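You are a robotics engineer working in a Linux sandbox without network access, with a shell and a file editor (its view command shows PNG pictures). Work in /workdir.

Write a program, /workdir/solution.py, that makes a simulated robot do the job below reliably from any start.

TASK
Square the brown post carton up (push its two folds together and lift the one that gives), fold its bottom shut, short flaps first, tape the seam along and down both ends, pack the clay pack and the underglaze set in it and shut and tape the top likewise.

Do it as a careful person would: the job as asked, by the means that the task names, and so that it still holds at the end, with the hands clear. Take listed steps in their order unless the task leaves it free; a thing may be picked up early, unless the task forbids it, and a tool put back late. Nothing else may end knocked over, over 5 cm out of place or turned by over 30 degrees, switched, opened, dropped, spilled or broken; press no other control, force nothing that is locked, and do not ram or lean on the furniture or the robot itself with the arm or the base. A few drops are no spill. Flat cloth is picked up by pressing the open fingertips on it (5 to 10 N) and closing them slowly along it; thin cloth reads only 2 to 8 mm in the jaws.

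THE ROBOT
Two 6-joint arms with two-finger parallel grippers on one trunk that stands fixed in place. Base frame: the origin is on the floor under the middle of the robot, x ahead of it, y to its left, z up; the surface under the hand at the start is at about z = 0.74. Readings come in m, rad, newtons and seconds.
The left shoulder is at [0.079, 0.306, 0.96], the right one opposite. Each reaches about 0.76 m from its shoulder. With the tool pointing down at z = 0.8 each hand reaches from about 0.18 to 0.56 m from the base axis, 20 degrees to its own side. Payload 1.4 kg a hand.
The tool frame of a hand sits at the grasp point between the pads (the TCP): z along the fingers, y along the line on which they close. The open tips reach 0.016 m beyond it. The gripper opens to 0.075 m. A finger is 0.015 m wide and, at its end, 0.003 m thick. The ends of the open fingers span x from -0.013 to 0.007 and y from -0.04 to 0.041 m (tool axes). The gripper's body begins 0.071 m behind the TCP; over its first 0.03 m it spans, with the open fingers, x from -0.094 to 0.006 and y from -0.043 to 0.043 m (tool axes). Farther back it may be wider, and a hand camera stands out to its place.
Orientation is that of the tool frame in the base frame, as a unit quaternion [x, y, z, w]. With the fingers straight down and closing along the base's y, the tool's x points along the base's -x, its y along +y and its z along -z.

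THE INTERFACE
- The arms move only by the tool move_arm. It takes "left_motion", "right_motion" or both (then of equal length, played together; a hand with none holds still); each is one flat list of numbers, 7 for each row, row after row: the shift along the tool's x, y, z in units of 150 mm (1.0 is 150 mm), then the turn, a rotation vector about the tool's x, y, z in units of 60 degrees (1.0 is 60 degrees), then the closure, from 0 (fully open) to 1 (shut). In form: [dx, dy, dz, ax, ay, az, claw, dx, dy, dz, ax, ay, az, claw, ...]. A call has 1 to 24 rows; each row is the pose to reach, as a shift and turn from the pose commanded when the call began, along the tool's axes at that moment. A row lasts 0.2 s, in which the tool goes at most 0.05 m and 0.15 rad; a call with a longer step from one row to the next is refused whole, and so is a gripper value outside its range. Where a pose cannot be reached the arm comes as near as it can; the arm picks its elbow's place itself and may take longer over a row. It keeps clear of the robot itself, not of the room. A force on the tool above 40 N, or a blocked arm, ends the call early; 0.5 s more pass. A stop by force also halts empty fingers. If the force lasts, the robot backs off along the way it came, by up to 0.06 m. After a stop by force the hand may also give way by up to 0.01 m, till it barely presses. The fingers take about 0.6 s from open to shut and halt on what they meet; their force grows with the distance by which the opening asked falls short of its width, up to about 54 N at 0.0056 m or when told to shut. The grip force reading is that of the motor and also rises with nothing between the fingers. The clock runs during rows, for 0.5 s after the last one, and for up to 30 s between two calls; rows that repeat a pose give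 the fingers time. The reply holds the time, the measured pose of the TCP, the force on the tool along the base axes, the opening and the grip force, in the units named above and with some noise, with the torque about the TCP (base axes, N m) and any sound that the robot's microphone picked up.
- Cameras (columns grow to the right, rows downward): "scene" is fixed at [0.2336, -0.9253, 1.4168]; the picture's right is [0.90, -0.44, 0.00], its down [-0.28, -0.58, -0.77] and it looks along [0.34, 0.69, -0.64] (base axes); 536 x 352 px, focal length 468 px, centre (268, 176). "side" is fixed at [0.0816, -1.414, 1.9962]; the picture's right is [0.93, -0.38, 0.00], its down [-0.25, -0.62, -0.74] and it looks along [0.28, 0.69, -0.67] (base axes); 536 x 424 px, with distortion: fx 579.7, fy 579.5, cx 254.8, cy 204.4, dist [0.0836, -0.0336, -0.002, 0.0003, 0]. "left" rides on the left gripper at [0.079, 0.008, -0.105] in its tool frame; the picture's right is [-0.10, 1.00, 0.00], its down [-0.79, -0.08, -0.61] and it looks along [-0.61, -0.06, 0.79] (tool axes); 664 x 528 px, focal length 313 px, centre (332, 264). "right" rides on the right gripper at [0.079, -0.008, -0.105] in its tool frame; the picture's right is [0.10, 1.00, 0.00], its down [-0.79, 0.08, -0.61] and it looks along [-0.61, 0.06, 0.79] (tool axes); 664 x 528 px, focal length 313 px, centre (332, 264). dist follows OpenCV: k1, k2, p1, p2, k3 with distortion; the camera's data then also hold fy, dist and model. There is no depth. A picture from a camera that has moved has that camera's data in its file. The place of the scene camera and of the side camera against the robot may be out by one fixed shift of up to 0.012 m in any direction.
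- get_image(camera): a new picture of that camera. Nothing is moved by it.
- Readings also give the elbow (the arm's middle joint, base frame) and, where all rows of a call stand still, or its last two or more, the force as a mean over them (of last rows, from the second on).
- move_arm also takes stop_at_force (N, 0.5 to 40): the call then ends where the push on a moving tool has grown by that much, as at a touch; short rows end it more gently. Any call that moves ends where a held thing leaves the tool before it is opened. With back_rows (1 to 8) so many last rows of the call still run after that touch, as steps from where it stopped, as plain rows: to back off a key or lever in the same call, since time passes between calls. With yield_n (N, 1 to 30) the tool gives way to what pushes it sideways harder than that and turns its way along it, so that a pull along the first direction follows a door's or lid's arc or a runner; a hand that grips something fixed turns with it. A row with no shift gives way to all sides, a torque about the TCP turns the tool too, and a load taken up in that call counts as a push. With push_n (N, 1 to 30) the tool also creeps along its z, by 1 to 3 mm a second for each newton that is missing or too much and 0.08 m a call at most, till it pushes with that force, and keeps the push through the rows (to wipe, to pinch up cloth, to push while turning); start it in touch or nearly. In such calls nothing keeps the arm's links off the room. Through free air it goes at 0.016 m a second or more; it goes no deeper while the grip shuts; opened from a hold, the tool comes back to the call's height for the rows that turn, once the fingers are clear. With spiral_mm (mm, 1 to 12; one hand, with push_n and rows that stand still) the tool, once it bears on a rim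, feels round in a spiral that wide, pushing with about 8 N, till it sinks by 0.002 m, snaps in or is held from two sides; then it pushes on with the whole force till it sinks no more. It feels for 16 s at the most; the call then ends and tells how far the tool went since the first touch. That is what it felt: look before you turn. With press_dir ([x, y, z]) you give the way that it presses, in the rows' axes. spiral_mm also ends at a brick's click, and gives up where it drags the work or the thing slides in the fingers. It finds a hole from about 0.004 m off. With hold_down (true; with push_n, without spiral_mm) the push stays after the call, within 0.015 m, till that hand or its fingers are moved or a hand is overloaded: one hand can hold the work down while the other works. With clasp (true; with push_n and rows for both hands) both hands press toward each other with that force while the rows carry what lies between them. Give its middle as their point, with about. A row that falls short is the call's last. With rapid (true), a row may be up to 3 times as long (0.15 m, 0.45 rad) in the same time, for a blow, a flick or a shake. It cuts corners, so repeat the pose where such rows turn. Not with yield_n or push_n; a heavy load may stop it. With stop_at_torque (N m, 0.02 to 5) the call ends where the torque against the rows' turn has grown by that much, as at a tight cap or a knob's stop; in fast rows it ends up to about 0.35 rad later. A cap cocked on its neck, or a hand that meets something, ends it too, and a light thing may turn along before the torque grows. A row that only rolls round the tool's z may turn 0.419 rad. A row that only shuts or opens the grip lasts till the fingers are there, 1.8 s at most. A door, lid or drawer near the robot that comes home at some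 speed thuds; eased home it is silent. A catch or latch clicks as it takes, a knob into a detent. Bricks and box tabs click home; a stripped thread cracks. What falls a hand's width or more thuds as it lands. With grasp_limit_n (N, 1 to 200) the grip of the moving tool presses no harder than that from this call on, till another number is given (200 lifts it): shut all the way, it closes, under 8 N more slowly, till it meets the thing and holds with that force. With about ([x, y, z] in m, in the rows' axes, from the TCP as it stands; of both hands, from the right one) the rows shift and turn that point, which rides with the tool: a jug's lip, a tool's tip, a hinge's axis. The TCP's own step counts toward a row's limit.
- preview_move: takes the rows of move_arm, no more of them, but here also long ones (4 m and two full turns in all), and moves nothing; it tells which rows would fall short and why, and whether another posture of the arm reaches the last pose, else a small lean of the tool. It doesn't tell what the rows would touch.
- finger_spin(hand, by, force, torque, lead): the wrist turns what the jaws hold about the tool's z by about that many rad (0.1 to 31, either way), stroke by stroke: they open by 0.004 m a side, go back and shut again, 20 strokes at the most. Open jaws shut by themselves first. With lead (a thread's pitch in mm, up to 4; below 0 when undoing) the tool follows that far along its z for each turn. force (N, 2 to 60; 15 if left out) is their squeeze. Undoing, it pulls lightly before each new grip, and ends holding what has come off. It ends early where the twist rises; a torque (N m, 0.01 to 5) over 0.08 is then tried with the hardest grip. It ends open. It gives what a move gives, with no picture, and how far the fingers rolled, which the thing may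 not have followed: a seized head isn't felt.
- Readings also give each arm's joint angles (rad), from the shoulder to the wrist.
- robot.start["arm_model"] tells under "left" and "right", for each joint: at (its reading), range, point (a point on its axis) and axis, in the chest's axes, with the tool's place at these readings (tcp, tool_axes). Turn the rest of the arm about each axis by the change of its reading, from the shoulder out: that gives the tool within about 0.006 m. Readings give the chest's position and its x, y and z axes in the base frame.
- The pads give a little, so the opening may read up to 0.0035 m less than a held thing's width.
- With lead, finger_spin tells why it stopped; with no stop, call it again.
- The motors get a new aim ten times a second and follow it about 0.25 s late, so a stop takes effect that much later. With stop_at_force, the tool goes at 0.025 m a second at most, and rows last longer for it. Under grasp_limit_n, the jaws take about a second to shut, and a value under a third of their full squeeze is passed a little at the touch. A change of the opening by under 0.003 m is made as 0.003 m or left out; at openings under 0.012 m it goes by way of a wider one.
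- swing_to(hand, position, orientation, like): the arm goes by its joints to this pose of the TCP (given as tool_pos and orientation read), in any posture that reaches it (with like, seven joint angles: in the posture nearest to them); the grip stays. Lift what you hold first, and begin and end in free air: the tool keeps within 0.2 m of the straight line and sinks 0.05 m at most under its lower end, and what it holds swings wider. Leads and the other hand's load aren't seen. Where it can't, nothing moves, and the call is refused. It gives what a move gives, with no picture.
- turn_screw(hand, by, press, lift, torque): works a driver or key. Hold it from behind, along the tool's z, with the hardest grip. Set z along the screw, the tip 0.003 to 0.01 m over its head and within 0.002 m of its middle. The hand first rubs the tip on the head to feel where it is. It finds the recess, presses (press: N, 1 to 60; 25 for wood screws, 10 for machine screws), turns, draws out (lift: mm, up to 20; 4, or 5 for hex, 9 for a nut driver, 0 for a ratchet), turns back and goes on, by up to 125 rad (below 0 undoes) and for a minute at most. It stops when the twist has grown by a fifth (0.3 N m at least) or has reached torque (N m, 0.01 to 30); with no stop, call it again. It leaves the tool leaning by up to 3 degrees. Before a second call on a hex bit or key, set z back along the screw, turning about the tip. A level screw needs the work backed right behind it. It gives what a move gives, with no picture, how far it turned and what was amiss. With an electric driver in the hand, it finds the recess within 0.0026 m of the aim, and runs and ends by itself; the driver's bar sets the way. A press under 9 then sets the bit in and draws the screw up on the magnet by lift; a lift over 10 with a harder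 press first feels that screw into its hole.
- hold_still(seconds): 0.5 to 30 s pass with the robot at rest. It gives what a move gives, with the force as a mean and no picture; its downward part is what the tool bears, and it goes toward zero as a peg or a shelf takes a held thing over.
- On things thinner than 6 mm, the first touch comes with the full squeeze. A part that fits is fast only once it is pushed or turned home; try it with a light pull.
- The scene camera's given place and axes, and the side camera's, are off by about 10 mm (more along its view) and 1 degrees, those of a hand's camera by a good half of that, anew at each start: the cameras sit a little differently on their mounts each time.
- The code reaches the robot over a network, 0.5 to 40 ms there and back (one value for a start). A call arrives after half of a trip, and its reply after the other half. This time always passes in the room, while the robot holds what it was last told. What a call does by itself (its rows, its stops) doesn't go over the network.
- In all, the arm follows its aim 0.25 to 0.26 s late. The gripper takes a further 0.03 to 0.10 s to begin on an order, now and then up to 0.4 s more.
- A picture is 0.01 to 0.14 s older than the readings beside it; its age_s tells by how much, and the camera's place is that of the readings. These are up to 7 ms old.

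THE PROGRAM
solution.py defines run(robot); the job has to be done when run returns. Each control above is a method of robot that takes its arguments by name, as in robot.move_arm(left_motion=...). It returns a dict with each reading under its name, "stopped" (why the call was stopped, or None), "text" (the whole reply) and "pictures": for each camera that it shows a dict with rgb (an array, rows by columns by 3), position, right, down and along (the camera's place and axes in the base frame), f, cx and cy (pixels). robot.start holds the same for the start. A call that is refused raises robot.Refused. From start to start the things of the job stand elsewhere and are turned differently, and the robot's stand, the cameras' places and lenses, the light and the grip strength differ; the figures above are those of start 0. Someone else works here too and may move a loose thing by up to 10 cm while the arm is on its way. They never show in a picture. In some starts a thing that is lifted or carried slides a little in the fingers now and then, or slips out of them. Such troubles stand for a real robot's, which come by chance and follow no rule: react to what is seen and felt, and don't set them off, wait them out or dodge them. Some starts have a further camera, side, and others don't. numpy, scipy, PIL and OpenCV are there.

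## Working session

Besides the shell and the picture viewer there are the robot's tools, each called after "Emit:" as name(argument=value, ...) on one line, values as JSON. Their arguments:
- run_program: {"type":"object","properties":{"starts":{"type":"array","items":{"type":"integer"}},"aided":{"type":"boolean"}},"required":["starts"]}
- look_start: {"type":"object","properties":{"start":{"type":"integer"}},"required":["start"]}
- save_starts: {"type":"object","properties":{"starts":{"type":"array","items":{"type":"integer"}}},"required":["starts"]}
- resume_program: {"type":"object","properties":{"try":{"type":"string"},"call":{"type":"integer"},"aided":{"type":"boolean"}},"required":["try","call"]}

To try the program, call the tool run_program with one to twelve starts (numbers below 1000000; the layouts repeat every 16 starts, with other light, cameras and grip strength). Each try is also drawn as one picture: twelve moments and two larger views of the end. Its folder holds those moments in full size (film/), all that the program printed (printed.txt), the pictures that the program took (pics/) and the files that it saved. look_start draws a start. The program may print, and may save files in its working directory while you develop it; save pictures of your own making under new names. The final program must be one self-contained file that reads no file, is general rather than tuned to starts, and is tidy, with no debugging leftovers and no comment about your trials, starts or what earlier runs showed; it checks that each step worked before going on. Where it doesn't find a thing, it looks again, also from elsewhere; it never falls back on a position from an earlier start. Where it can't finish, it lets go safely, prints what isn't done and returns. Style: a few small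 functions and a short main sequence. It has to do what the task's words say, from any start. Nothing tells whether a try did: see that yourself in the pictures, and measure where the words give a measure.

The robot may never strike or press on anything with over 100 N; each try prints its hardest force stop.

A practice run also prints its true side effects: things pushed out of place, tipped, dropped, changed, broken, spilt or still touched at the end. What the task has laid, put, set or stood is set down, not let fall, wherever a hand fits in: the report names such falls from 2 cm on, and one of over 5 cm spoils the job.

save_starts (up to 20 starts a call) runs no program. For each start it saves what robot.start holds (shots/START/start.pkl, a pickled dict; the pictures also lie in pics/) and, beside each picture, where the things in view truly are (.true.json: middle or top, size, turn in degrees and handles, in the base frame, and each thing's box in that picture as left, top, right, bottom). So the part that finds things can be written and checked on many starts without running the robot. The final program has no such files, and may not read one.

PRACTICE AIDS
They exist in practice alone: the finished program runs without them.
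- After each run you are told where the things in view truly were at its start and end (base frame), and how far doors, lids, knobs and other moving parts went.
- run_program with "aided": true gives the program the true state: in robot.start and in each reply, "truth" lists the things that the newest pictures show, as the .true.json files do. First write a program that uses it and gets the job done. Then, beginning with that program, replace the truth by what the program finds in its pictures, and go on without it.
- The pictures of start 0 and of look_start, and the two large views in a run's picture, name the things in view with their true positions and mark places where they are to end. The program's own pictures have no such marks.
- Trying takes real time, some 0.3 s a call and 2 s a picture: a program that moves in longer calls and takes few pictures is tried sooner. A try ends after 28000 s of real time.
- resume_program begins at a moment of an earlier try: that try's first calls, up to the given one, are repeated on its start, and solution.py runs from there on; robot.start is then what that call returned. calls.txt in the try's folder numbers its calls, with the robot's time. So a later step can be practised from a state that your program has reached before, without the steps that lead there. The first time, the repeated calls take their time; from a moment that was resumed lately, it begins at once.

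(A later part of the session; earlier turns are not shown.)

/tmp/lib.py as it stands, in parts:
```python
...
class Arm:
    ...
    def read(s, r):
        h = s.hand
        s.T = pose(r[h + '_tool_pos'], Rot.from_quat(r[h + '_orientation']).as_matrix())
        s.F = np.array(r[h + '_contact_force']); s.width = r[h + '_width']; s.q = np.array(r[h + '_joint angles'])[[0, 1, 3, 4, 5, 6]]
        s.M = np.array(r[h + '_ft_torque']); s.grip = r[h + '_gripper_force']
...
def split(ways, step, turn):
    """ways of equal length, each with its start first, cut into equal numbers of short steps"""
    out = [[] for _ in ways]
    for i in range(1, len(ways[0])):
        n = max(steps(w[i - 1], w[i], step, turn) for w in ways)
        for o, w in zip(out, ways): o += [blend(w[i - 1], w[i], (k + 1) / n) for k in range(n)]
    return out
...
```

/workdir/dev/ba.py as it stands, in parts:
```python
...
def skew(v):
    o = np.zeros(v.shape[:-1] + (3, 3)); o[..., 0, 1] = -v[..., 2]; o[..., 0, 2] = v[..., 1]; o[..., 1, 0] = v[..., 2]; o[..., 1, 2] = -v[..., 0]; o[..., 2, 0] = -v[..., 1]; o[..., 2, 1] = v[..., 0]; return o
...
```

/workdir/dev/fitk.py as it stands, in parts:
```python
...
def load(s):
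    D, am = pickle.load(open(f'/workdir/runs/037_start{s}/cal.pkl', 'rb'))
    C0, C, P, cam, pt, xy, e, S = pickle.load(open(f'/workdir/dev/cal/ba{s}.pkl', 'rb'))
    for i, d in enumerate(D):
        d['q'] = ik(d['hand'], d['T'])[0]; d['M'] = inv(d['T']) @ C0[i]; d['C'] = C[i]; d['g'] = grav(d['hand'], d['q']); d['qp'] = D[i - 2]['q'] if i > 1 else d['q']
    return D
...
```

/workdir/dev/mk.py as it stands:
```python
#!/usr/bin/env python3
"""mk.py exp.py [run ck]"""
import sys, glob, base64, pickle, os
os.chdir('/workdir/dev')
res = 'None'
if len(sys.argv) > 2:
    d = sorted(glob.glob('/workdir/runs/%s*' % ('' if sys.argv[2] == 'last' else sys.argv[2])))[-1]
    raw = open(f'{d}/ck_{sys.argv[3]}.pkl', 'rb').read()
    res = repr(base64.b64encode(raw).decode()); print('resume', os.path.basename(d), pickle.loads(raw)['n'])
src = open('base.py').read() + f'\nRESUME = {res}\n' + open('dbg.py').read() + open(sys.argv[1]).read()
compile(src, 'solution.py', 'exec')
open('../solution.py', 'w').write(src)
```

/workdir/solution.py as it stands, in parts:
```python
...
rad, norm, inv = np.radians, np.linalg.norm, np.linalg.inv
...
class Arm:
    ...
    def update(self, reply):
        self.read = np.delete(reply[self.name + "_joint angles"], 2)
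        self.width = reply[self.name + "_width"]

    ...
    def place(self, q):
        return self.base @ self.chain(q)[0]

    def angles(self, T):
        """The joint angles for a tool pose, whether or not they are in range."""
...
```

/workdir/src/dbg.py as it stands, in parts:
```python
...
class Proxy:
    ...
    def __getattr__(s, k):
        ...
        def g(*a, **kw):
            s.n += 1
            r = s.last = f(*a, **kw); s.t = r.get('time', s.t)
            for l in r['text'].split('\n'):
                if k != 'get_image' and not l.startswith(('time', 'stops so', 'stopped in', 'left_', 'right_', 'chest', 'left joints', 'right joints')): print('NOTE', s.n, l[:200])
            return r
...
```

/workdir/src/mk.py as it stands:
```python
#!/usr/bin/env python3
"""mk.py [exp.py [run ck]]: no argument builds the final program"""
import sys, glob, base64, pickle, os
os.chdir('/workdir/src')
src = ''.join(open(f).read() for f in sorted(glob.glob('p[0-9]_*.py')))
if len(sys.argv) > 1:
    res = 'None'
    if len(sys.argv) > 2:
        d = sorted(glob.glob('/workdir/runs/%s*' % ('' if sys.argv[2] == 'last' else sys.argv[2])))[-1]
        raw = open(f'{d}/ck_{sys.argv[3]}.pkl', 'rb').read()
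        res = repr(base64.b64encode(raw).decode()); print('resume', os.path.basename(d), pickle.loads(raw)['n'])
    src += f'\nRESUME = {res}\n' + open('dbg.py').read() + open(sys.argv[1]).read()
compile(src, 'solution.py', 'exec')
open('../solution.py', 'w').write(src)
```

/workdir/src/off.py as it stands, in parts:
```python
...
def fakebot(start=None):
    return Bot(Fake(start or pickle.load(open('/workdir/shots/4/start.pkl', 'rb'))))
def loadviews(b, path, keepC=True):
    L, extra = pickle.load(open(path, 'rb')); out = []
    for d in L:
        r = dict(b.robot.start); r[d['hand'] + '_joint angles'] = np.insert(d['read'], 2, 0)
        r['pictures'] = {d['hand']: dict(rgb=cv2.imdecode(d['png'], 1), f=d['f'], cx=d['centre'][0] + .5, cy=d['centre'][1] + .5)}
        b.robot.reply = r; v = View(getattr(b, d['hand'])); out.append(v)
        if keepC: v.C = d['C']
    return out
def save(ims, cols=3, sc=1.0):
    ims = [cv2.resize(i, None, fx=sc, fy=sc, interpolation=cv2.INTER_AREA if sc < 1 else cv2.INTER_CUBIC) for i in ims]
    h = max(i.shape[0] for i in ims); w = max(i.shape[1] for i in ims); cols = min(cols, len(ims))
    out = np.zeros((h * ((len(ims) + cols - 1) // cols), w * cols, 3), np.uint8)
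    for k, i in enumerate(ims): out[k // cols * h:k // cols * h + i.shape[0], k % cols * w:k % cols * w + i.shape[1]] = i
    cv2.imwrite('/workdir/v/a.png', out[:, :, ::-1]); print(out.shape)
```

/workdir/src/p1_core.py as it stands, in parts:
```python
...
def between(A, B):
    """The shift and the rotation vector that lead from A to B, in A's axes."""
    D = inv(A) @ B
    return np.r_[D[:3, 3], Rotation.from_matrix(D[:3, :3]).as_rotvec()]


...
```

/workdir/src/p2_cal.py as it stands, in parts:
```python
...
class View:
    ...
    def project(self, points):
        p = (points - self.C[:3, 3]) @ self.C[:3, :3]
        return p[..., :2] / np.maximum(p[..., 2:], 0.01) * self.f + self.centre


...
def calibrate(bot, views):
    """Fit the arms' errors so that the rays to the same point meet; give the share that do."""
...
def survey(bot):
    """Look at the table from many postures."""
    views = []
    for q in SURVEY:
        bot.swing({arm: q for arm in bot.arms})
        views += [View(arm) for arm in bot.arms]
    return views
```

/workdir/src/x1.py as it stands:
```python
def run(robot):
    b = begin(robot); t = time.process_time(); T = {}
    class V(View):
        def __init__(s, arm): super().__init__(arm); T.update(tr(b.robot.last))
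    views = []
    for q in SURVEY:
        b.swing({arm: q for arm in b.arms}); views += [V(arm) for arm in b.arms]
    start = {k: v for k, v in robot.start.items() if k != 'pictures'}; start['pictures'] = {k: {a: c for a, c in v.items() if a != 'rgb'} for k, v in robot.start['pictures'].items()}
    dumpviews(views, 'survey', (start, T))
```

Emit:
run_program(starts=[0,8,13], aided=true)

```text
start 0: the program crashed; ended at 5 s after 2 calls; force stops 0; side effects: none; picture: runs/038_start0/film.png
truly, at the start (base frame, m): brown post carton middle [0.484, -0.213, 0.742], turned -57.0 degrees; clay pack middle [0.518, 0.013, 0.757], turned 63.0 degrees; brown post carton inside top [0.446, -0.237, 0.818], turned -57.0 degrees; underglaze set middle [0.677, -0.013, 0.758], turned 25.0 degrees; brown post carton left bottom flap middle [0.394, -0.23, 0.748], turned to 0.0 degrees (shut 90.0, open 0.0); brown post carton front bottom flap middle [0.409, -0.261, 0.742], turned to 0.0 degrees (shut 90.0, open 0.0); brown post carton left wall middle [0.465, -0.183, 0.748], turned to 2.0 degrees (shut 90.0, open 0.0); brown post carton back bottom flap middle [0.491, -0.387, 0.751], turned to 0.0 degrees (shut 90.0, open 0.0); brown post carton right bottom flap middle [0.514, -0.414, 0.744], turned to -0.0 degrees (shut 90.0, open 0.0); brown post carton back wall middle [0.566, -0.339, 0.751], turned to 178.0 degrees (shut 90.0, open 0.0); brown post carton left top flap middle [0.536, -0.137, 0.748], turned to 0.0 degrees (shut 90.0, open 0.0); brown post carton front top flap middle [0.558, -0.164, 0.742], turned to 0.0 degrees (shut 90.0, open 0.0); brown post carton back top flap middle [0.64, -0.29, 0.751], turned to 0.0 degrees (shut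 90.0, open 0.0); red tape gun middle [0.53, -0.615, 0.769], turned 9.0 degrees
truly, at the end (base frame, m): brown post carton middle [0.484, -0.213, 0.742], turned -57.0 degrees; clay pack middle [0.518, 0.013, 0.757], turned 63.0 degrees; brown post carton inside top [0.446, -0.237, 0.818], turned -57.0 degrees; underglaze set middle [0.677, -0.013, 0.758], turned 25.0 degrees; brown post carton left bottom flap middle [0.394, -0.23, 0.748], turned to 0.0 degrees (shut 90.0, open 0.0); brown post carton front bottom flap middle [0.409, -0.261, 0.742], turned to 0.0 degrees (shut 90.0, open 0.0); brown post carton left wall middle [0.465, -0.183, 0.748], turned to 2.0 degrees (shut 90.0, open 0.0); brown post carton left top flap middle [0.536, -0.137, 0.748], turned to 0.0 degrees (shut 90.0, open 0.0)
truly, parts that move: brown post carton left bottom flap turns from 90 (shut) to 0 (open) degrees: 0 at the start, 0 to 0 on the way, 0 at the end; brown post carton front bottom flap turns from 90 (shut) to 0 (open) degrees: 0 at the start, 0 to 0 on the way, 0 at the end; brown post carton left wall turns from 90 (shut) to 0 (open) degrees: 2 at the start, 2 to 2 on the way, 2 at the end; brown post carton back bottom flap turns from 90 (shut) to 0 (open) degrees: 0 at the start, 0 to 0 on the way, 0 at the end; brown post carton right bottom flap turns from 90 (shut) to 0 (open) degrees: -0 at the start, -0 to -0 on the way, -0 at the end; brown post carton back wall turns from 90 (shut) to 0 (open) degrees: 178 at the start, 178 to 178 on the way, 178 at the end; brown post carton left top flap turns from 90 (shut) to 0 (open) degrees: 0 at the start, 0 to 0 on the way, 0 at the end; brown post carton front top flap turns from 90 (shut) to 0 (open) degrees: 0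 at the start, 0 to 0 on the way, 0 at the end
Traceback (most recent call last):
  File "solution.py", line 426, in run
    b.swing({arm: q for arm in b.arms}); views += [V(arm) for arm in b.arms]
                                                   ~^^^^^
  File "solution.py", line 423, in __init__
    def __init__(s, arm): super().__init__(arm); T.update(tr(b.robot.last))
                          ~~~~~~~~~~~~~~~~^^^^^
  File "solution.py", line 274, in __init__
    picture = arm.bot.call("get_image", camera=arm.name)["pictures"][arm.name]
              ~~~~~~~~~~~~^^^^^^^^^^^^^^^^^^^^^^^^^^^^^^
  File "solution.py", line 202, in call
    arm.update(reply)
    ~~~~~~~~~~^^^^^^^
  File "solution.py", line 96, in update
    self.read = np.delete(reply[self.name + "_joint angles"], 2)
                          ~~~~~^^^^^^^^^^^^^^^^^^^^^^^^^^^^^
KeyError: 'left_joint angles'

start 8: the program crashed; ended at 3 s after 2 calls; force stops 0; side effects: none; picture: runs/038_start8/film.png
truly, at the start (base frame, m): clay pack middle [0.524, 0.088, 0.757], turned -119.0 degrees; brown post carton inside top [0.439, -0.174, 0.818], turned -101.0 degrees; underglaze set middle [0.494, -0.014, 0.758], turned 177.0 degrees; brown post carton back bottom flap middle [0.367, -0.313, 0.751], turned to 0.0 degrees (shut 90.0, open 0.0); brown post carton front bottom flap middle [0.396, -0.166, 0.742], turned to 0.0 degrees (shut 90.0, open 0.0); brown post carton left bottom flap middle [0.406, -0.132, 0.748], turned to 0.0 degrees (shut 90.0, open 0.0); brown post carton right bottom flap middle [0.364, -0.348, 0.744], turned to -0.0 degrees (shut 90.0, open 0.0); brown post carton back wall middle [0.454, -0.33, 0.751], turned to 178.0 degrees (shut 90.0, open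 0.0); brown post carton left wall middle [0.489, -0.149, 0.748], turned to 2.0 degrees (shut 90.0, open 0.0); brown post carton right wall middle [0.447, -0.365, 0.744], turned to 2.0 degrees (shut 90.0, open 0.0); brown post carton back top flap middle [0.541, -0.347, 0.751], turned to 0.0 degrees (shut 90.0, open 0.0); brown post carton front top flap middle [0.57, -0.2, 0.742], turned to 0.0 degrees (shut 90.0, open 0.0); brown post carton left top flap middle [0.573, -0.165, 0.748], turned to 0.0 degrees (shut 90.0, open 0.0); brown post carton right top flap middle [0.53, -0.381, 0.744], turned to -0.0 degrees (shut 90.0, open 0.0)
truly, at the end (base frame, m): brown post carton middle [0.483, -0.183, 0.742], turned -101.0 degrees; clay pack middle [0.524, 0.088, 0.757], turned -119.0 degrees; brown post carton inside top [0.439, -0.174, 0.818], turned -101.0 degrees; underglaze set middle [0.494, -0.014, 0.758], turned 177.0 degrees; brown post carton front bottom flap middle [0.396, -0.166, 0.742], turned to 0.0 degrees (shut 90.0, open 0.0); brown post carton left bottom flap middle [0.406, -0.132, 0.748], turned to 0.0 degrees (shut 90.0, open 0.0); brown post carton back bottom flap middle [0.367, -0.313, 0.751], turned to 0.0 degrees (shut 90.0, open 0.0); brown post carton right bottom flap middle [0.364, -0.348, 0.744], turned to -0.0 degrees (shut 90.0, open 0.0); brown post carton left wall middle [0.489, -0.149, 0.748], turned to 2.0 degrees (shut 90.0, open 0.0); brown post carton back wall middle [0.454, -0.33, 0.751], turned to 178.0 degrees (shut 90.0, open 0.0); brown post carton right wall middle [0.447, -0.365, 0.744], turned to 2.0 degrees (shut 90.0, open 0.0)
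truly, parts that move: brown post carton back bottom flap turns from 90 (shut) to 0 (open) degrees: 0 at the start, 0 to 0 on the way, 0 at the end; brown post carton front bottom flap turns from 90 (shut) to 0 (open) degrees: 0 at the start, 0 to 0 on the way, 0 at the end; brown post carton left bottom flap turns from 90 (shut) to 0 (open) degrees: 0 at the start, 0 to 0 on the way, 0 at the end; brown post carton right bottom flap turns from 90 (shut) to 0 (open) degrees: -0 at the start, -0 to -0 on the way, -0 at the end; brown post carton back wall turns from 90 (shut) to 0 (open) degrees: 178 at the start, 178 to 178 on the way, 178 at the end; brown post carton left wall turns from 90 (shut) to 0 (open) degrees: 2 at the start, 2 to 2 on the way, 2 at the end; brown post carton right wall turns from 90 (shut) to 0 (open) degrees: 2 at the start, 2 to 2 on the way, 2 at the end; brown post carton back top flap turns from 90 (shut) to 0 (open) degrees: 0 at the start, 0 to 0 on the way, 0 at the end
Traceback (most recent call last):
  File "solution.py", line 426, in run
    b.swing({arm: q for arm in b.arms}); views += [V(arm) for arm in b.arms]
                                                   ~^^^^^
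  File "solution.py", line 423, in __init__
    def __init__(s, arm): super().__init__(arm); T.update(tr(b.robot.last))
                          ~~~~~~~~~~~~~~~~^^^^^
  File "solution.py", line 274, in __init__
    picture = arm.bot.call("get_image", camera=arm.name)["pictures"][arm.name]
              ~~~~~~~~~~~~^^^^^^^^^^^^^^^^^^^^^^^^^^^^^^
  File "solution.py", line 202, in call
    arm.update(reply)
    ~~~~~~~~~~^^^^^^^
  File "solution.py", line 96, in update
    self.read = np.delete(reply[self.name + "_joint angles"], 2)
                          ~~~~~^^^^^^^^^^^^^^^^^^^^^^^^^^^^^
KeyError: 'left_joint angles'

start 13: the program crashed; ended at 4 s after 2 calls; force stops 0; side effects: none; picture: runs/038_start13/film.png
truly, at the start (base frame, m): brown post carton middle [0.395, -0.012, 0.742], turned -85.0 degrees; clay pack middle [0.42, 0.187, 0.757], turned 137.0 degrees; brown post carton inside top [0.351, -0.016, 0.818], turned -85.0 degrees; underglaze set middle [0.554, 0.132, 0.758], turned -10.0 degrees; brown post carton back bottom flap middle [0.32, -0.169, 0.751], turned to 0.0 degrees (shut 90.0, open 0.0); brown post carton front bottom flap middle [0.307, -0.02, 0.742], turned to 0.0 degrees (shut 90.0, open 0.0); brown post carton left bottom flap middle [0.308, 0.016, 0.748], turned to 0.0 degrees (shut 90.0, open 0.0); brown post carton left wall middle [0.392, 0.023, 0.748], turned to 2.0 degrees (shut 90.0, open 0.0); brown post carton right bottom flap middle [0.328, -0.204, 0.744], turned to -0.0 degrees (shut 90.0, open 0.0); brown post carton back wall middle [0.409, -0.161, 0.751], turned to 178.0 degrees (shut 90.0, open 0.0); brown post carton right wall middle [0.412, -0.196, 0.744], turned to 2.0 degrees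 (shut 90.0, open 0.0); brown post carton left top flap middle [0.477, 0.031, 0.748], turned to 0.0 degrees (shut 90.0, open 0.0); brown post carton front top flap middle [0.484, -0.004, 0.742], turned to 0.0 degrees (shut 90.0, open 0.0); brown post carton back top flap middle [0.497, -0.153, 0.751], turned to 0.0 degrees (shut 90.0, open 0.0); brown post carton right top flap middle [0.497, -0.188, 0.744], turned to -0.0 degrees (shut 90.0, open 0.0)
truly, at the end (base frame, m): brown post carton middle [0.395, -0.012, 0.742], turned -85.0 degrees; clay pack middle [0.42, 0.187, 0.757], turned 137.0 degrees; brown post carton inside top [0.351, -0.016, 0.818], turned -85.0 degrees; underglaze set middle [0.554, 0.132, 0.758], turned -10.0 degrees; brown post carton back bottom flap middle [0.32, -0.169, 0.751], turned to 0.0 degrees (shut 90.0, open 0.0); brown post carton right bottom flap middle [0.328, -0.204, 0.744], turned to -0.0 degrees (shut 90.0, open 0.0); brown post carton back wall middle [0.409, -0.161, 0.751], turned to 178.0 degrees (shut 90.0, open 0.0); brown post carton right wall middle [0.412, -0.196, 0.744], turned to 2.0 degrees (shut 90.0, open 0.0); brown post carton left bottom flap middle [0.308, 0.016, 0.748], turned to 0.0 degrees (shut 90.0, open 0.0); brown post carton front bottom flap middle [0.307, -0.02, 0.742], turned to 0.0 degrees (shut 90.0, open 0.0); brown post carton left wall middle [0.392, 0.023, 0.748], turned to 2.0 degrees (shut 90.0, open 0.0); brown post carton back top flap middle [0.497, -0.153, 0.751], turned to 0.0 degrees (shut 90.0, open 0.0); brown post carton right top flap middle [0.497, -0.188, 0.744], turned to -0.0 degrees (shut 90.0, open 0.0); brown post carton left top flap middle [0.477, 0.031, 0.748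], turned to 0.0 degrees (shut 90.0, open 0.0)
truly, parts that move: brown post carton back bottom flap turns from 90 (shut) to 0 (open) degrees: 0 at the start, 0 to 0 on the way, 0 at the end; brown post carton front bottom flap turns from 90 (shut) to 0 (open) degrees: 0 at the start, 0 to 0 on the way, 0 at the end; brown post carton left bottom flap turns from 90 (shut) to 0 (open) degrees: 0 at the start, 0 to 0 on the way, 0 at the end; brown post carton left wall turns from 90 (shut) to 0 (open) degrees: 2 at the start, 2 to 2 on the way, 2 at the end; brown post carton right bottom flap turns from 90 (shut) to 0 (open) degrees: -0 at the start, -0 to -0 on the way, -0 at the end; brown post carton back wall turns from 90 (shut) to 0 (open) degrees: 178 at the start, 178 to 178 on the way, 178 at the end; brown post carton right wall turns from 90 (shut) to 0 (open) degrees: 2 at the start, 2 to 2 on the way, 2 at the end; brown post carton left top flap turns from 90 (shut) to 0 (open) degrees: 0 at the start, 0 to 0 on the way, 0 at the end
Traceback (most recent call last):
  File "solution.py", line 426, in run
    b.swing({arm: q for arm in b.arms}); views += [V(arm) for arm in b.arms]
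                                                   ~^^^^^
  File "solution.py", line 423, in __init__
    def __init__(s, arm): super().__init__(arm); T.update(tr(b.robot.last))
                          ~~~~~~~~~~~~~~~~^^^^^
  File "solution.py", line 274, in __init__
    picture = arm.bot.call("get_image", camera=arm.name)["pictures"][arm.name]
              ~~~~~~~~~~~~^^^^^^^^^^^^^^^^^^^^^^^^^^^^^^
  File "solution.py", line 202, in call
    arm.update(reply)
    ~~~~~~~~~~^^^^^^^
  File "solution.py", line 96, in update
    self.read = np.delete(reply[self.name + "_joint angles"], 2)
                          ~~~~~^^^^^^^^^^^^^^^^^^^^^^^^^^^^^
KeyError: 'left_joint angles'
```

```bash
cd /workdir/src; sed -i 's/picture = arm.bot.call("get_image", camera=arm.name)/picture = arm.bot.robot.get_image(camera=arm.name)/' p2_cal.py
python3 - <<'E'
s=open('dbg.py').read()
s=s.replace("r = s.last = f(*a, **kw); s.t = r.get('time', s.t)","r = f(*a, **kw); s.t = r.get('time', s.t); s.seen = r\n            if k != 'get_image': s.last = r")
s=s.replace("for l in r['text'].split('\\n'):","for l in r.get('text', '').split('\\n'):")
open('dbg.py','w').write(s)
E
sed -i 's/tr(b.robot.last)/tr(b.robot.seen)/' x1.py
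cat > smoke.py <<'E'
"""run ../solution.py against a kinematic stand-in"""
import pickle, sys, os, numpy as np, tempfile
G = {}; exec(open('/workdir/solution.py').read(), G); os.chdir(tempfile.mkdtemp())
class Fake:
    class Refused(Exception): pass
    def __init__(s):
        s.start = pickle.load(open('/workdir/shots/4/start.pkl', 'rb')); s.b = G['Bot'](s); s.r = {k: v for k, v in s.start.items() if k != 'pictures'}; s.r.update(stopped=None, text='time', time=0)
        if G.get('RESUME'):
            for a, d in zip(s.b.arms, pickle.loads(G['base64'].b64decode(G['RESUME']))['arms']): a.sent = d['sent']; s.r[a.name + '_joint angles'] = np.insert(a.sent, 2, 0)
    def move_arm(s, **k):
        for a in s.b.arms:
            if a.name + '_motion' in k:
                rows = np.array(k[a.name + '_motion']).reshape(-1, 7); assert len(rows) <= 24; T0 = P = a.place(a.sent)
                for r in rows:
                    T = T0 @ G['screw'](r[:6] * np.repeat([0.15, np.pi / 3], 3)); d = G['between'](P, T); P = T
                    assert np.linalg.norm(d[:3]) <= 0.05 and np.linalg.norm(d[3:]) <= 0.15, d
                    if os.environ.get('TRACE'): TR.append((a.name, T, r[6]))
                a.sent = a.angles(T); s.r[a.name + '_joint angles'] = np.insert(a.sent, 2, 0); s.r[a.name + '_width'] = max(0.075 * (1 - r[6]), float(os.environ.get('W', 0)))
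        s.r['time'] += 0.5 + 0.2 * len(rows); return dict(s.r)
    def hold_still(s, seconds): s.r['time'] += seconds; return dict(s.r)
    def swing_to(s, **k): return dict(s.r)
    def get_image(s, camera): return dict(pictures={camera: s.start['pictures'][camera]}, truth=[], text='')
TR = []
if os.environ.get('BLIND') and 'Thing' in G:
    G['look'] = lambda *a, **k: None
f = Fake(); G['run'](f); print('smoke ok', f.r['time'])
E
python3 mk.py x1.py && python3 smoke.py
```

```text
smoke ok 38.7
```

Emit:
run_program(starts=[0,8,13], aided=true)

```text
start 0: the program ran to its end; ended at 40 s after 36 calls; force stops 0; side effects: none; picture: runs/039_start0/film.png
truly, at the start (base frame, m): brown post carton middle [0.484, -0.213, 0.742], turned -57.0 degrees; clay pack middle [0.518, 0.013, 0.757], turned 63.0 degrees; brown post carton inside top [0.446, -0.237, 0.818], turned -57.0 degrees; underglaze set middle [0.677, -0.013, 0.758], turned 25.0 degrees; brown post carton left bottom flap middle [0.394, -0.23, 0.748], turned to 0.0 degrees (shut 90.0, open 0.0); brown post carton front bottom flap middle [0.409, -0.261, 0.742], turned to 0.0 degrees (shut 90.0, open 0.0); brown post carton left wall middle [0.465, -0.183, 0.748], turned to 2.0 degrees (shut 90.0, open 0.0); brown post carton back bottom flap middle [0.491, -0.387, 0.751], turned to 0.0 degrees (shut 90.0, open 0.0); brown post carton right bottom flap middle [0.514, -0.414, 0.744], turned to -0.0 degrees (shut 90.0, open 0.0); brown post carton back wall middle [0.566, -0.339, 0.751], turned to 178.0 degrees (shut 90.0, open 0.0); brown post carton left top flap middle [0.536, -0.137, 0.748], turned to 0.0 degrees (shut 90.0, open 0.0); brown post carton front top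 flap middle [0.558, -0.164, 0.742], turned to 0.0 degrees (shut 90.0, open 0.0); brown post carton back top flap middle [0.64, -0.29, 0.751], turned to 0.0 degrees (shut 90.0, open 0.0); red tape gun middle [0.53, -0.615, 0.769], turned 9.0 degrees
truly, at the end (base frame, m): brown post carton middle [0.484, -0.213, 0.742], turned -57.0 degrees; clay pack middle [0.518, 0.013, 0.757], turned 63.0 degrees; brown post carton inside top [0.446, -0.237, 0.818], turned -57.0 degrees; underglaze set middle [0.677, -0.013, 0.758], turned 25.0 degrees; brown post carton left bottom flap middle [0.394, -0.23, 0.748], turned to 0.0 degrees (shut 90.0, open 0.0); brown post carton left wall middle [0.465, -0.183, 0.748], turned to 2.0 degrees (shut 90.0, open 0.0); brown post carton front bottom flap middle [0.409, -0.261, 0.742], turned to 0.0 degrees (shut 90.0, open 0.0); brown post carton left top flap middle [0.536, -0.137, 0.748], turned to 0.0 degrees (shut 90.0, open 0.0); brown post carton front top flap middle [0.558, -0.164, 0.742], turned to 0.0 degrees (shut 90.0, open 0.0); brown post carton back bottom flap middle [0.491, -0.387, 0.751], turned to 0.0 degrees (shut 90.0, open 0.0)
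truly, parts that move: brown post carton left bottom flap turns from 90 (shut) to 0 (open) degrees: 0 at the start, 0 to 0 on the way, 0 at the end; brown post carton front bottom flap turns from 90 (shut) to 0 (open) degrees: 0 at the start, 0 to 0 on the way, 0 at the end; brown post carton left wall turns from 90 (shut) to 0 (open) degrees: 2 at the start, 2 to 2 on the way, 2 at the end; brown post carton back bottom flap turns from 90 (shut) to 0 (open) degrees: 0 at the start, 0 to 0 on the way, 0 at the end; brown post carton right bottom flap turns from 90 (shut) to 0 (open) degrees: -0 at the start, -0 to -0 on the way, -0 at the end; brown post carton back wall turns from 90 (shut) to 0 (open) degrees: 178 at the start, 178 to 178 on the way, 178 at the end; brown post carton left top flap turns from 90 (shut) to 0 (open) degrees: 0 at the start, 0 to 0 on the way, 0 at the end; brown post carton front top flap turns from 90 (shut) to 0 (open) degrees: 0 at the start, 0 to 0 on the way, 0 at the end

start 8: the program ran to its end; ended at 38 s after 36 calls; force stops 0; side effects: none; picture: runs/039_start8/film.png
truly, at the start (base frame, m): clay pack middle [0.524, 0.088, 0.757], turned -119.0 degrees; brown post carton inside top [0.439, -0.174, 0.818], turned -101.0 degrees; underglaze set middle [0.494, -0.014, 0.758], turned 177.0 degrees; brown post carton back bottom flap middle [0.367, -0.313, 0.751], turned to 0.0 degrees (shut 90.0, open 0.0); brown post carton front bottom flap middle [0.396, -0.166, 0.742], turned to 0.0 degrees (shut 90.0, open 0.0); brown post carton left bottom flap middle [0.406, -0.132, 0.748], turned to 0.0 degrees (shut 90.0, open 0.0); brown post carton right bottom flap middle [0.364, -0.348, 0.744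], turned to -0.0 degrees (shut 90.0, open 0.0); brown post carton back wall middle [0.454, -0.33, 0.751], turned to 178.0 degrees (shut 90.0, open 0.0); brown post carton left wall middle [0.489, -0.149, 0.748], turned to 2.0 degrees (shut 90.0, open 0.0); brown post carton right wall middle [0.447, -0.365, 0.744], turned to 2.0 degrees (shut 90.0, open 0.0); brown post carton back top flap middle [0.541, -0.347, 0.751], turned to 0.0 degrees (shut 90.0, open 0.0); brown post carton front top flap middle [0.57, -0.2, 0.742], turned to 0.0 degrees (shut 90.0, open 0.0); brown post carton left top flap middle [0.573, -0.165, 0.748], turned to 0.0 degrees (shut 90.0, open 0.0); brown post carton right top flap middle [0.53, -0.381, 0.744], turned to -0.0 degrees (shut 90.0, open 0.0)
truly, at the end (base frame, m): brown post carton middle [0.483, -0.183, 0.742], turned -101.0 degrees; clay pack middle [0.524, 0.088, 0.757], turned -119.0 degrees; brown post carton inside top [0.439, -0.174, 0.818], turned -101.0 degrees; underglaze set middle [0.494, -0.014, 0.758], turned 177.0 degrees; brown post carton left bottom flap middle [0.406, -0.132, 0.748], turned to 0.0 degrees (shut 90.0, open 0.0); brown post carton front bottom flap middle [0.396, -0.166, 0.742], turned to 0.0 degrees (shut 90.0, open 0.0); brown post carton back bottom flap middle [0.367, -0.313, 0.751], turned to 0.0 degrees (shut 90.0, open 0.0); brown post carton left wall middle [0.489, -0.149, 0.748], turned to 2.0 degrees (shut 90.0, open 0.0); brown post carton right bottom flap middle [0.364, -0.348, 0.744], turned to -0.0 degrees (shut 90.0, open 0.0); brown post carton back wall middle [0.454, -0.33, 0.751], turned to 178.0 degrees (shut 90.0, open 0.0); brown post carton right wall middle [0.447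, -0.365, 0.744], turned to 2.0 degrees (shut 90.0, open 0.0); brown post carton left top flap middle [0.573, -0.165, 0.748], turned to 0.0 degrees (shut 90.0, open 0.0); brown post carton front top flap middle [0.57, -0.2, 0.742], turned to 0.0 degrees (shut 90.0, open 0.0); brown post carton back top flap middle [0.541, -0.347, 0.751], turned to 0.0 degrees (shut 90.0, open 0.0)
truly, parts that move: brown post carton back bottom flap turns from 90 (shut) to 0 (open) degrees: 0 at the start, 0 to 0 on the way, 0 at the end; brown post carton front bottom flap turns from 90 (shut) to 0 (open) degrees: 0 at the start, 0 to 0 on the way, 0 at the end; brown post carton left bottom flap turns from 90 (shut) to 0 (open) degrees: 0 at the start, 0 to 0 on the way, 0 at the end; brown post carton right bottom flap turns from 90 (shut) to 0 (open) degrees: -0 at the start, -0 to -0 on the way, -0 at the end; brown post carton back wall turns from 90 (shut) to 0 (open) degrees: 178 at the start, 178 to 178 on the way, 178 at the end; brown post carton left wall turns from 90 (shut) to 0 (open) degrees: 2 at the start, 2 to 2 on the way, 2 at the end; brown post carton right wall turns from 90 (shut) to 0 (open) degrees: 2 at the start, 2 to 2 on the way, 2 at the end; brown post carton back top flap turns from 90 (shut) to 0 (open) degrees: 0 at the start, 0 to 0 on the way, 0 at the end

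start 13: the program ran to its end; ended at 39 s after 36 calls; force stops 0; side effects: none; picture: runs/039_start13/film.png
truly, at the start (base frame, m): brown post carton middle [0.395, -0.012, 0.742], turned -85.0 degrees; clay pack middle [0.42, 0.187, 0.757], turned 137.0 degrees; brown post carton inside top [0.351, -0.016, 0.818], turned -85.0 degrees; underglaze set middle [0.554, 0.132, 0.758], turned -10.0 degrees; brown post carton back bottom flap middle [0.32, -0.169, 0.751], turned to 0.0 degrees (shut 90.0, open 0.0); brown post carton front bottom flap middle [0.307, -0.02, 0.742], turned to 0.0 degrees (shut 90.0, open 0.0); brown post carton left bottom flap middle [0.308, 0.016, 0.748], turned to 0.0 degrees (shut 90.0, open 0.0); brown post carton left wall middle [0.392, 0.023, 0.748], turned to 2.0 degrees (shut 90.0, open 0.0); brown post carton right bottom flap middle [0.328, -0.204, 0.744], turned to -0.0 degrees (shut 90.0, open 0.0); brown post carton back wall middle [0.409, -0.161, 0.751], turned to 178.0 degrees (shut 90.0, open 0.0); brown post carton right wall middle [0.412, -0.196, 0.744], turned to 2.0 degrees (shut 90.0, open 0.0); brown post carton left top flap middle [0.477, 0.031, 0.748], turned to 0.0 degrees (shut 90.0, open 0.0); brown post carton front top flap middle [0.484, -0.004, 0.742], turned to 0.0 degrees (shut 90.0, open 0.0); brown post carton back top flap middle [0.497, -0.153, 0.751], turned to 0.0 degrees (shut 90.0, open 0.0); brown post carton right top flap middle [0.497, -0.188, 0.744], turned to -0.0 degrees (shut 90.0, open 0.0)
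truly, at the end (base frame, m): brown post carton middle [0.395, -0.012, 0.742], turned -85.0 degrees; clay pack middle [0.42, 0.187, 0.757], turned 137.0 degrees; brown post carton inside top [0.351, -0.016, 0.818], turned -85.0 degrees; underglaze set middle [0.554, 0.132, 0.758], turned -10.0 degrees; brown post carton back bottom flap middle [0.32, -0.169, 0.751], turned to 0.0 degrees (shut 90.0, open 0.0); brown post carton right bottom flap middle [0.328, -0.204, 0.744], turned to -0.0 degrees (shut 90.0, open 0.0); brown post carton back wall middle [0.409, -0.161, 0.751], turned to 178.0 degrees (shut 90.0, open 0.0); brown post carton right wall middle [0.412, -0.196, 0.744], turned to 2.0 degrees (shut 90.0, open 0.0); brown post carton left bottom flap middle [0.308, 0.016, 0.748], turned to 0.0 degrees (shut 90.0, open 0.0); brown post carton front bottom flap middle [0.307, -0.02, 0.742], turned to 0.0 degrees (shut 90.0, open 0.0); brown post carton left wall middle [0.392, 0.023, 0.748], turned to 2.0 degrees (shut 90.0, open 0.0); brown post carton back top flap middle [0.497, -0.153, 0.751], turned to 0.0 degrees (shut 90.0, open 0.0); brown post carton right top flap middle [0.497, -0.188, 0.744], turned to -0.0 degrees (shut 90.0, open 0.0); brown post carton left top flap middle [0.477, 0.031, 0.748], turned to 0.0 degrees (shut 90.0, open 0.0); brown post carton front top flap middle [0.484, -0.004, 0.742], turned to 0.0 degrees (shut 90.0, open 0.0)
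truly, parts that move: brown post carton back bottom flap turns from 90 (shut) to 0 (open) degrees: 0 at the start, 0 to 0 on the way, 0 at the end; brown post carton front bottom flap turns from 90 (shut) to 0 (open) degrees: 0 at the start, 0 to 0 on the way, 0 at the end; brown post carton left bottom flap turns from 90 (shut) to 0 (open) degrees: 0 at the start, 0 to 0 on the way, 0 at the end; brown post carton left wall turns from 90 (shut) to 0 (open) degrees: 2 at the start, 2 to 2 on the way, 2 at the end; brown post carton right bottom flap turns from 90 (shut) to 0 (open) degrees: -0 at the start, -0 to -0 on the way, -0 at the end; brown post carton back wall turns from 90 (shut) to 0 (open) degrees: 178 at the start, 178 to 178 on the way, 178 at the end; brown post carton right wall turns from 90 (shut) to 0 (open) degrees: 2 at the start, 2 to 2 on the way, 2 at the end; brown post carton left top flap turns from 90 (shut) to 0 (open) degrees: 0 at the start, 0 to 0 on the way, 0 at the end
```

```bash
cd /workdir/src; cat > o_cal.py <<'E'
from off import *
for path in sys.argv[1:]:
    start, T = pickle.load(open(path + '/survey.pkl', 'rb'))[1]
    b = fakebot(start); V = loadviews(b, path + '/survey.pkl'); t = time.time()
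    share = calibrate(b, V); print(path, 'share', round(share, 2), 'time', round(time.time() - t))
    for a in b.arms: print('  ', np.degrees(a.zero).round(2), ((a.base[:3, 3] - [0.06, -0.3 * a.side, 0.22]) * 1000).round(1), np.degrees(between(np.eye(4), a.base)[3:]).round(2), (a.skew[:3, 3] * 1000).round(1), 'start tip err', ((a.place(np.delete(start[a.name + '_joint angles'], 2) + a.zero)[:3, 3] + 0.74 * Z - start[a.name + '_tool_pos']) * 1000).round(1))
    pickle.dump(([v.C for v in V], [(a.zero, a.base, a.skew) for a in b.arms]), open(path + '/cal.pk', 'wb'))
E
export OMP_NUM_THREADS=1; (python3 o_cal.py ../runs/039_start0 ../runs/039_start8 & python3 o_cal.py ../runs/039_start13; wait)
cat >> off.py <<'E'
def loadcal(path):
    start, T = pickle.load(open(path + '/survey.pkl', 'rb'))[1]
    b = fakebot(start); V = loadviews(b, path + '/survey.pkl'); Cs, E = pickle.load(open(path + '/cal.pk', 'rb'))
    for v, C in zip(V, Cs): v.C = C
    for a, e in zip(b.arms, E): a.zero, a.base, a.skew = e
    return b, V, T
E
python3 - <<'E'
import sys; sys.path.insert(0,'/workdir/src')
from off import *
b,V,T=loadcal('/workdir/runs/039_start0')
save([v.rgb[:330] for v in V],6,0.36)
E
```

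```text
../runs/039_start13 share 0.0 time 28
../runs/039_start0 share 0.0 time 28<string>:335: RuntimeWarning: invalid value encountered in divide
<string>:335: RuntimeWarning: invalid value encountered in divide
numpy/linalg/_linalg.py:2431: RuntimeWarning: invalid value encountered in det
  r = _umath_linalg.det(a, signature=signature)
Traceback (most recent call last):
  File "/workdir/src/o_cal.py", line 6, in <module>
    for a in b.arms: print('  ', np.degrees(a.zero).round(2), ((a.base[:3, 3] - [0.06, -0.3 * a.side, 0.22]) * 1000).round(1), np.degrees(between(np.eye(4), a.base)[3:]).round(2), (a.skew[:3, 3] * 1000).round(1), 'start tip err', ((a.place(np.delete(start[a.name + '_joint angles'], 2) + a.zero)[:3, 3] + 0.74 * Z - start[a.name + '_tool_pos']) * 1000).round(1))
                                                                                                                                          ~~~~~~~^^^^^^^^^^^^^^^^^^^
  File "<string>", line 43, in between
  File "scipy/spatial/transform/_rotation.pyx", line 1159, in scipy.spatial.transform._rotation.Rotation.from_matrix
numpy.linalg.LinAlgError: SVD did not converge
numpy/linalg/_linalg.py:2431: RuntimeWarning: invalid value encountered in det
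  r = _umath_linalg.det(a, signature=signature)
Traceback (most recent call last):
  File "/workdir/src/o_cal.py", line 6, in <module>
    for a in b.arms: print('  ', np.degrees(a.zero).round(2), ((a.base[:3, 3] - [0.06, -0.3 * a.side, 0.22]) * 1000).round(1), np.degrees(between(np.eye(4), a.base)[3:]).round(2), (a.skew[:3, 3] * 1000).round(1), 'start tip err', ((a.place(np.delete(start[a.name + '_joint angles'], 2) + a.zero)[:3, 3] + 0.74 * Z - start[a.name + '_tool_pos']) * 1000).round(1))
                                                                                                                                          ~~~~~~~^^^^^^^^^^^^^^^^^^^
  File "<string>", line 43, in between
  File "scipy/spatial/transform/_rotation.pyx", line 1159, in scipy.spatial.transform._rotation.Rotation.from_matrix
numpy.linalg.LinAlgError: SVD did not converge
Traceback (most recent call last):
  File "<stdin>", line 3, in <module>
  File "/workdir/src/off.py", line 27, in loadcal
    b = fakebot(start); V = loadviews(b, path + '/survey.pkl'); Cs, E = pickle.load(open(path + '/cal.pk', 'rb'))
                                                                                    ~~~~^^^^^^^^^^^^^^^^^^^^^^^^
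FileNotFoundError: [Errno 2] No such file or directory: '/workdir/runs/039_start0/cal.pk'
```

View /workdir/v/a.png

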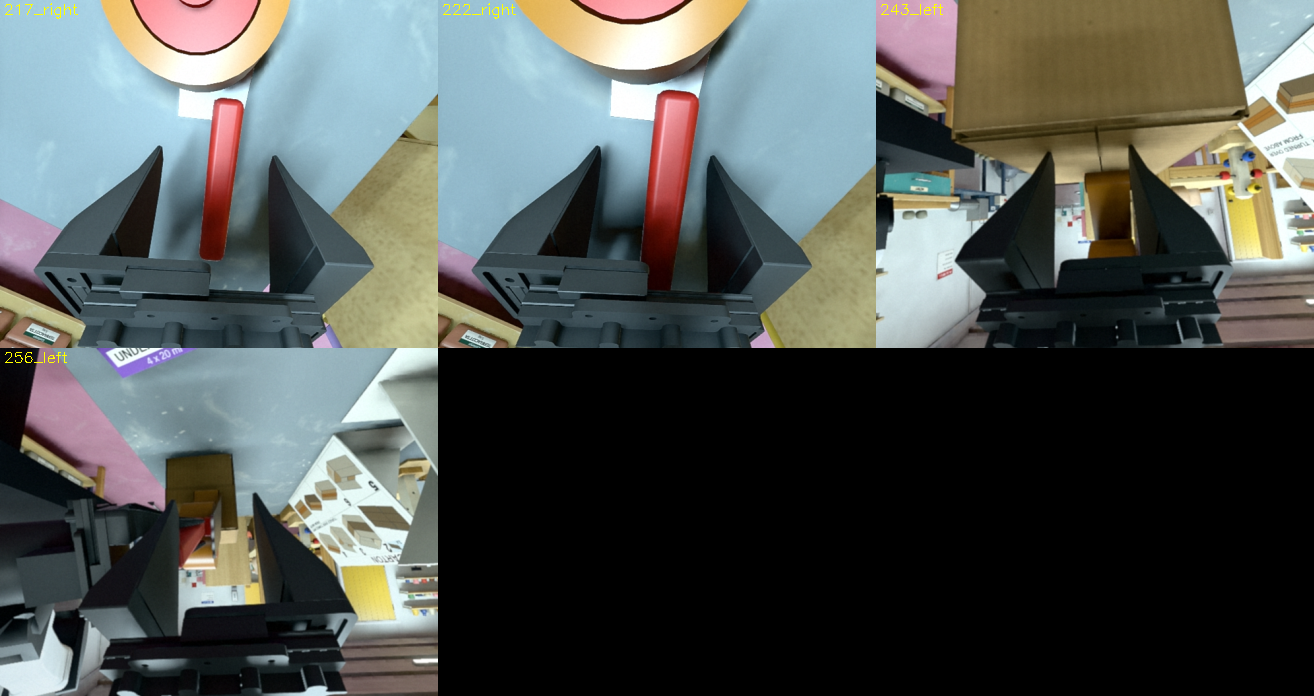

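```bash
cd /workdir/src; sed -i "s/b.robot.reply = r; v = View/b.robot.reply = r; getattr(b, d['hand']).read = d['read']; v = View/" off.py
sed -i "s|cv2.imwrite('/workdir/v/a.png'|cv2.imwrite('/workdir/v/a.png'|" off.py; rm ../v/a.png
export OMP_NUM_THREADS=1; (python3 o_cal.py ../runs/039_start0 ../runs/039_start8 & python3 o_cal.py ../runs/039_start13; wait) 2>&1 | tail -12
python3 - <<'E'
import sys; sys.path.insert(0,'/workdir/src')
from off import *
b,V,T=loadcal('/workdir/runs/039_start0')
save([v.rgb[:330] for v in V],6,0.36)
E
```

```text
../runs/039_start13 share 0.89 time 25
   [ 0.2  -0.16  0.07  0.34  0.9   0.02] [ 0.7  0.4 -1.7] [-0.19 -0.01 -0.09] [-0.2  1.4 -1.5] start tip err [-0.2  2.9 -1. ]
   [ 0.21 -0.33  0.67 -1.    0.02 -0.87] [-0.7 -0.4  1.7] [0.2  0.01 0.09] [-0.1 -0.3  4.7] start tip err [-0.9  0.8  0.9]
../runs/039_start0 share 0.87 time 25
   [ 0.21 -0.71  0.32 -2.67  1.89 -3.77] [-4.7 -0.9 -0.1] [ 0.08 -0.17 -0.09] [-3.8  2.2  5.4] start tip err [3.2 9.1 1.7]
   [ 0.15 -1.43  0.47  0.62  1.8   2.38] [4.7 0.9 0.1] [-0.08  0.17  0.07] [-7.9 -1.3 -4.4] start tip err [ 0.2 -1.7  4.9]
../runs/039_start8 share 0.91 time 24
   [ 0.3   0.43 -0.12 -1.46 -1.24 -1.04] [-2.  -3.6  1.3] [ 0.22 -0.24 -0.13] [ 4.9  3.1 -4.9] start tip err [ 6.6 -5.7 -0.4]
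   [ 0.27 -0.3   0.1   1.07  2.84  0.46] [ 2.   3.6 -1.3] [-0.23  0.24  0.12] [-0.3  6.7  2.8] start tip err [-1.2 -3.3 -1.2]
(476, 1434, 3)
```

View /workdir/v/a.png

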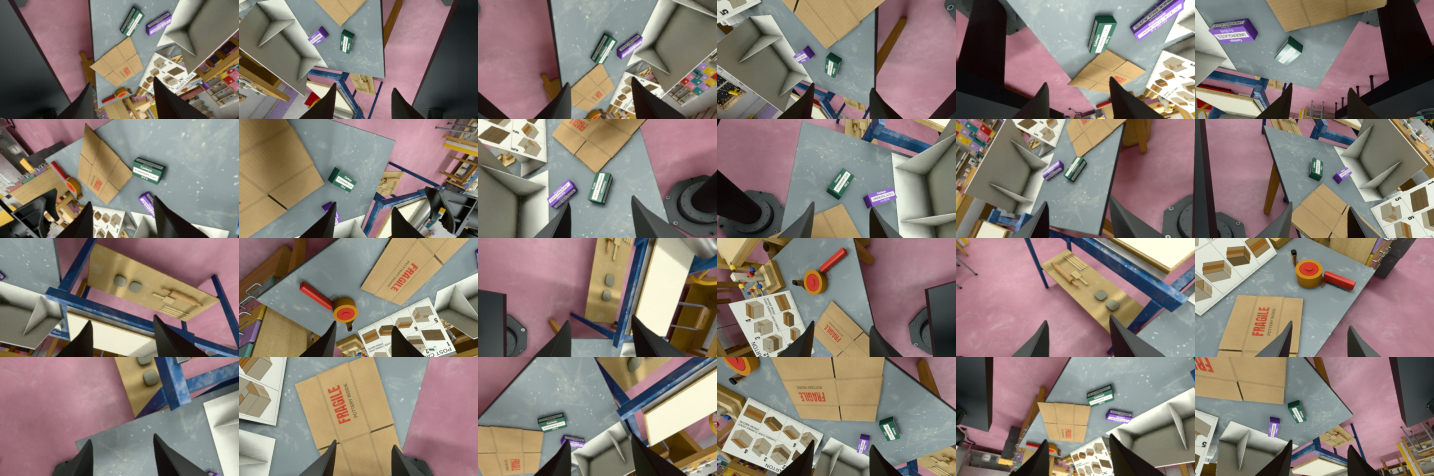

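```bash
cd /workdir/src; cat > o_mos.py <<'E'
from off import *
import warnings; warnings.simplefilter('ignore')
def mosaic(V, z=0.0):
    gy, gx = np.meshgrid(np.arange(0.6, -0.95, -0.0022), np.arange(0.85, 0.15, -0.0022)); acc = []
    for v in V:
        uv = v.project(np.stack([gx, gy, gx * 0 + z], -1)).astype(np.float32)
        im = cv2.remap(v.rgb, uv, None, cv2.INTER_LINEAR).astype(np.float32); im[cv2.remap(v.free, uv, None, cv2.INTER_NEAREST) == 0] = np.nan; acc.append(im)
    im = np.nan_to_num(np.nanmedian(acc, 0)).astype(np.uint8)
    for y in np.arange(-0.8, 0.6, 0.2):
        for x in np.arange(0.2, 0.85, 0.2): cv2.circle(im, (int((0.6 - y) / 0.0022), int((0.85 - x) / 0.0022)), 2 + 2 * int(abs(y) < 0.01), (255, 255, 0), -1)
    return im
if __name__ == '__main__': save([mosaic(loadcal(p)[1]) for p in sys.argv[1:]], 2)
E
python3 o_mos.py ../runs/039_start{0,8,13}; cd ..; python3 - <<'E'
import json,glob
for s in range(16):
    for f in glob.glob(f'shots/{s}/pics/*.true.json'):
        d=json.load(open(f))
        o=[(t['name'],t['centre']) for t in d['things'] if 'drawer' in t['name']]
        if o: print(s,o[0]); break
E
```

```text
(638, 1410, 3)
4 ('cloths class drawer', [0.434, -0.892, 1.005])
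12 ('cloths class drawer', [0.434, -0.892, 1.005])
```

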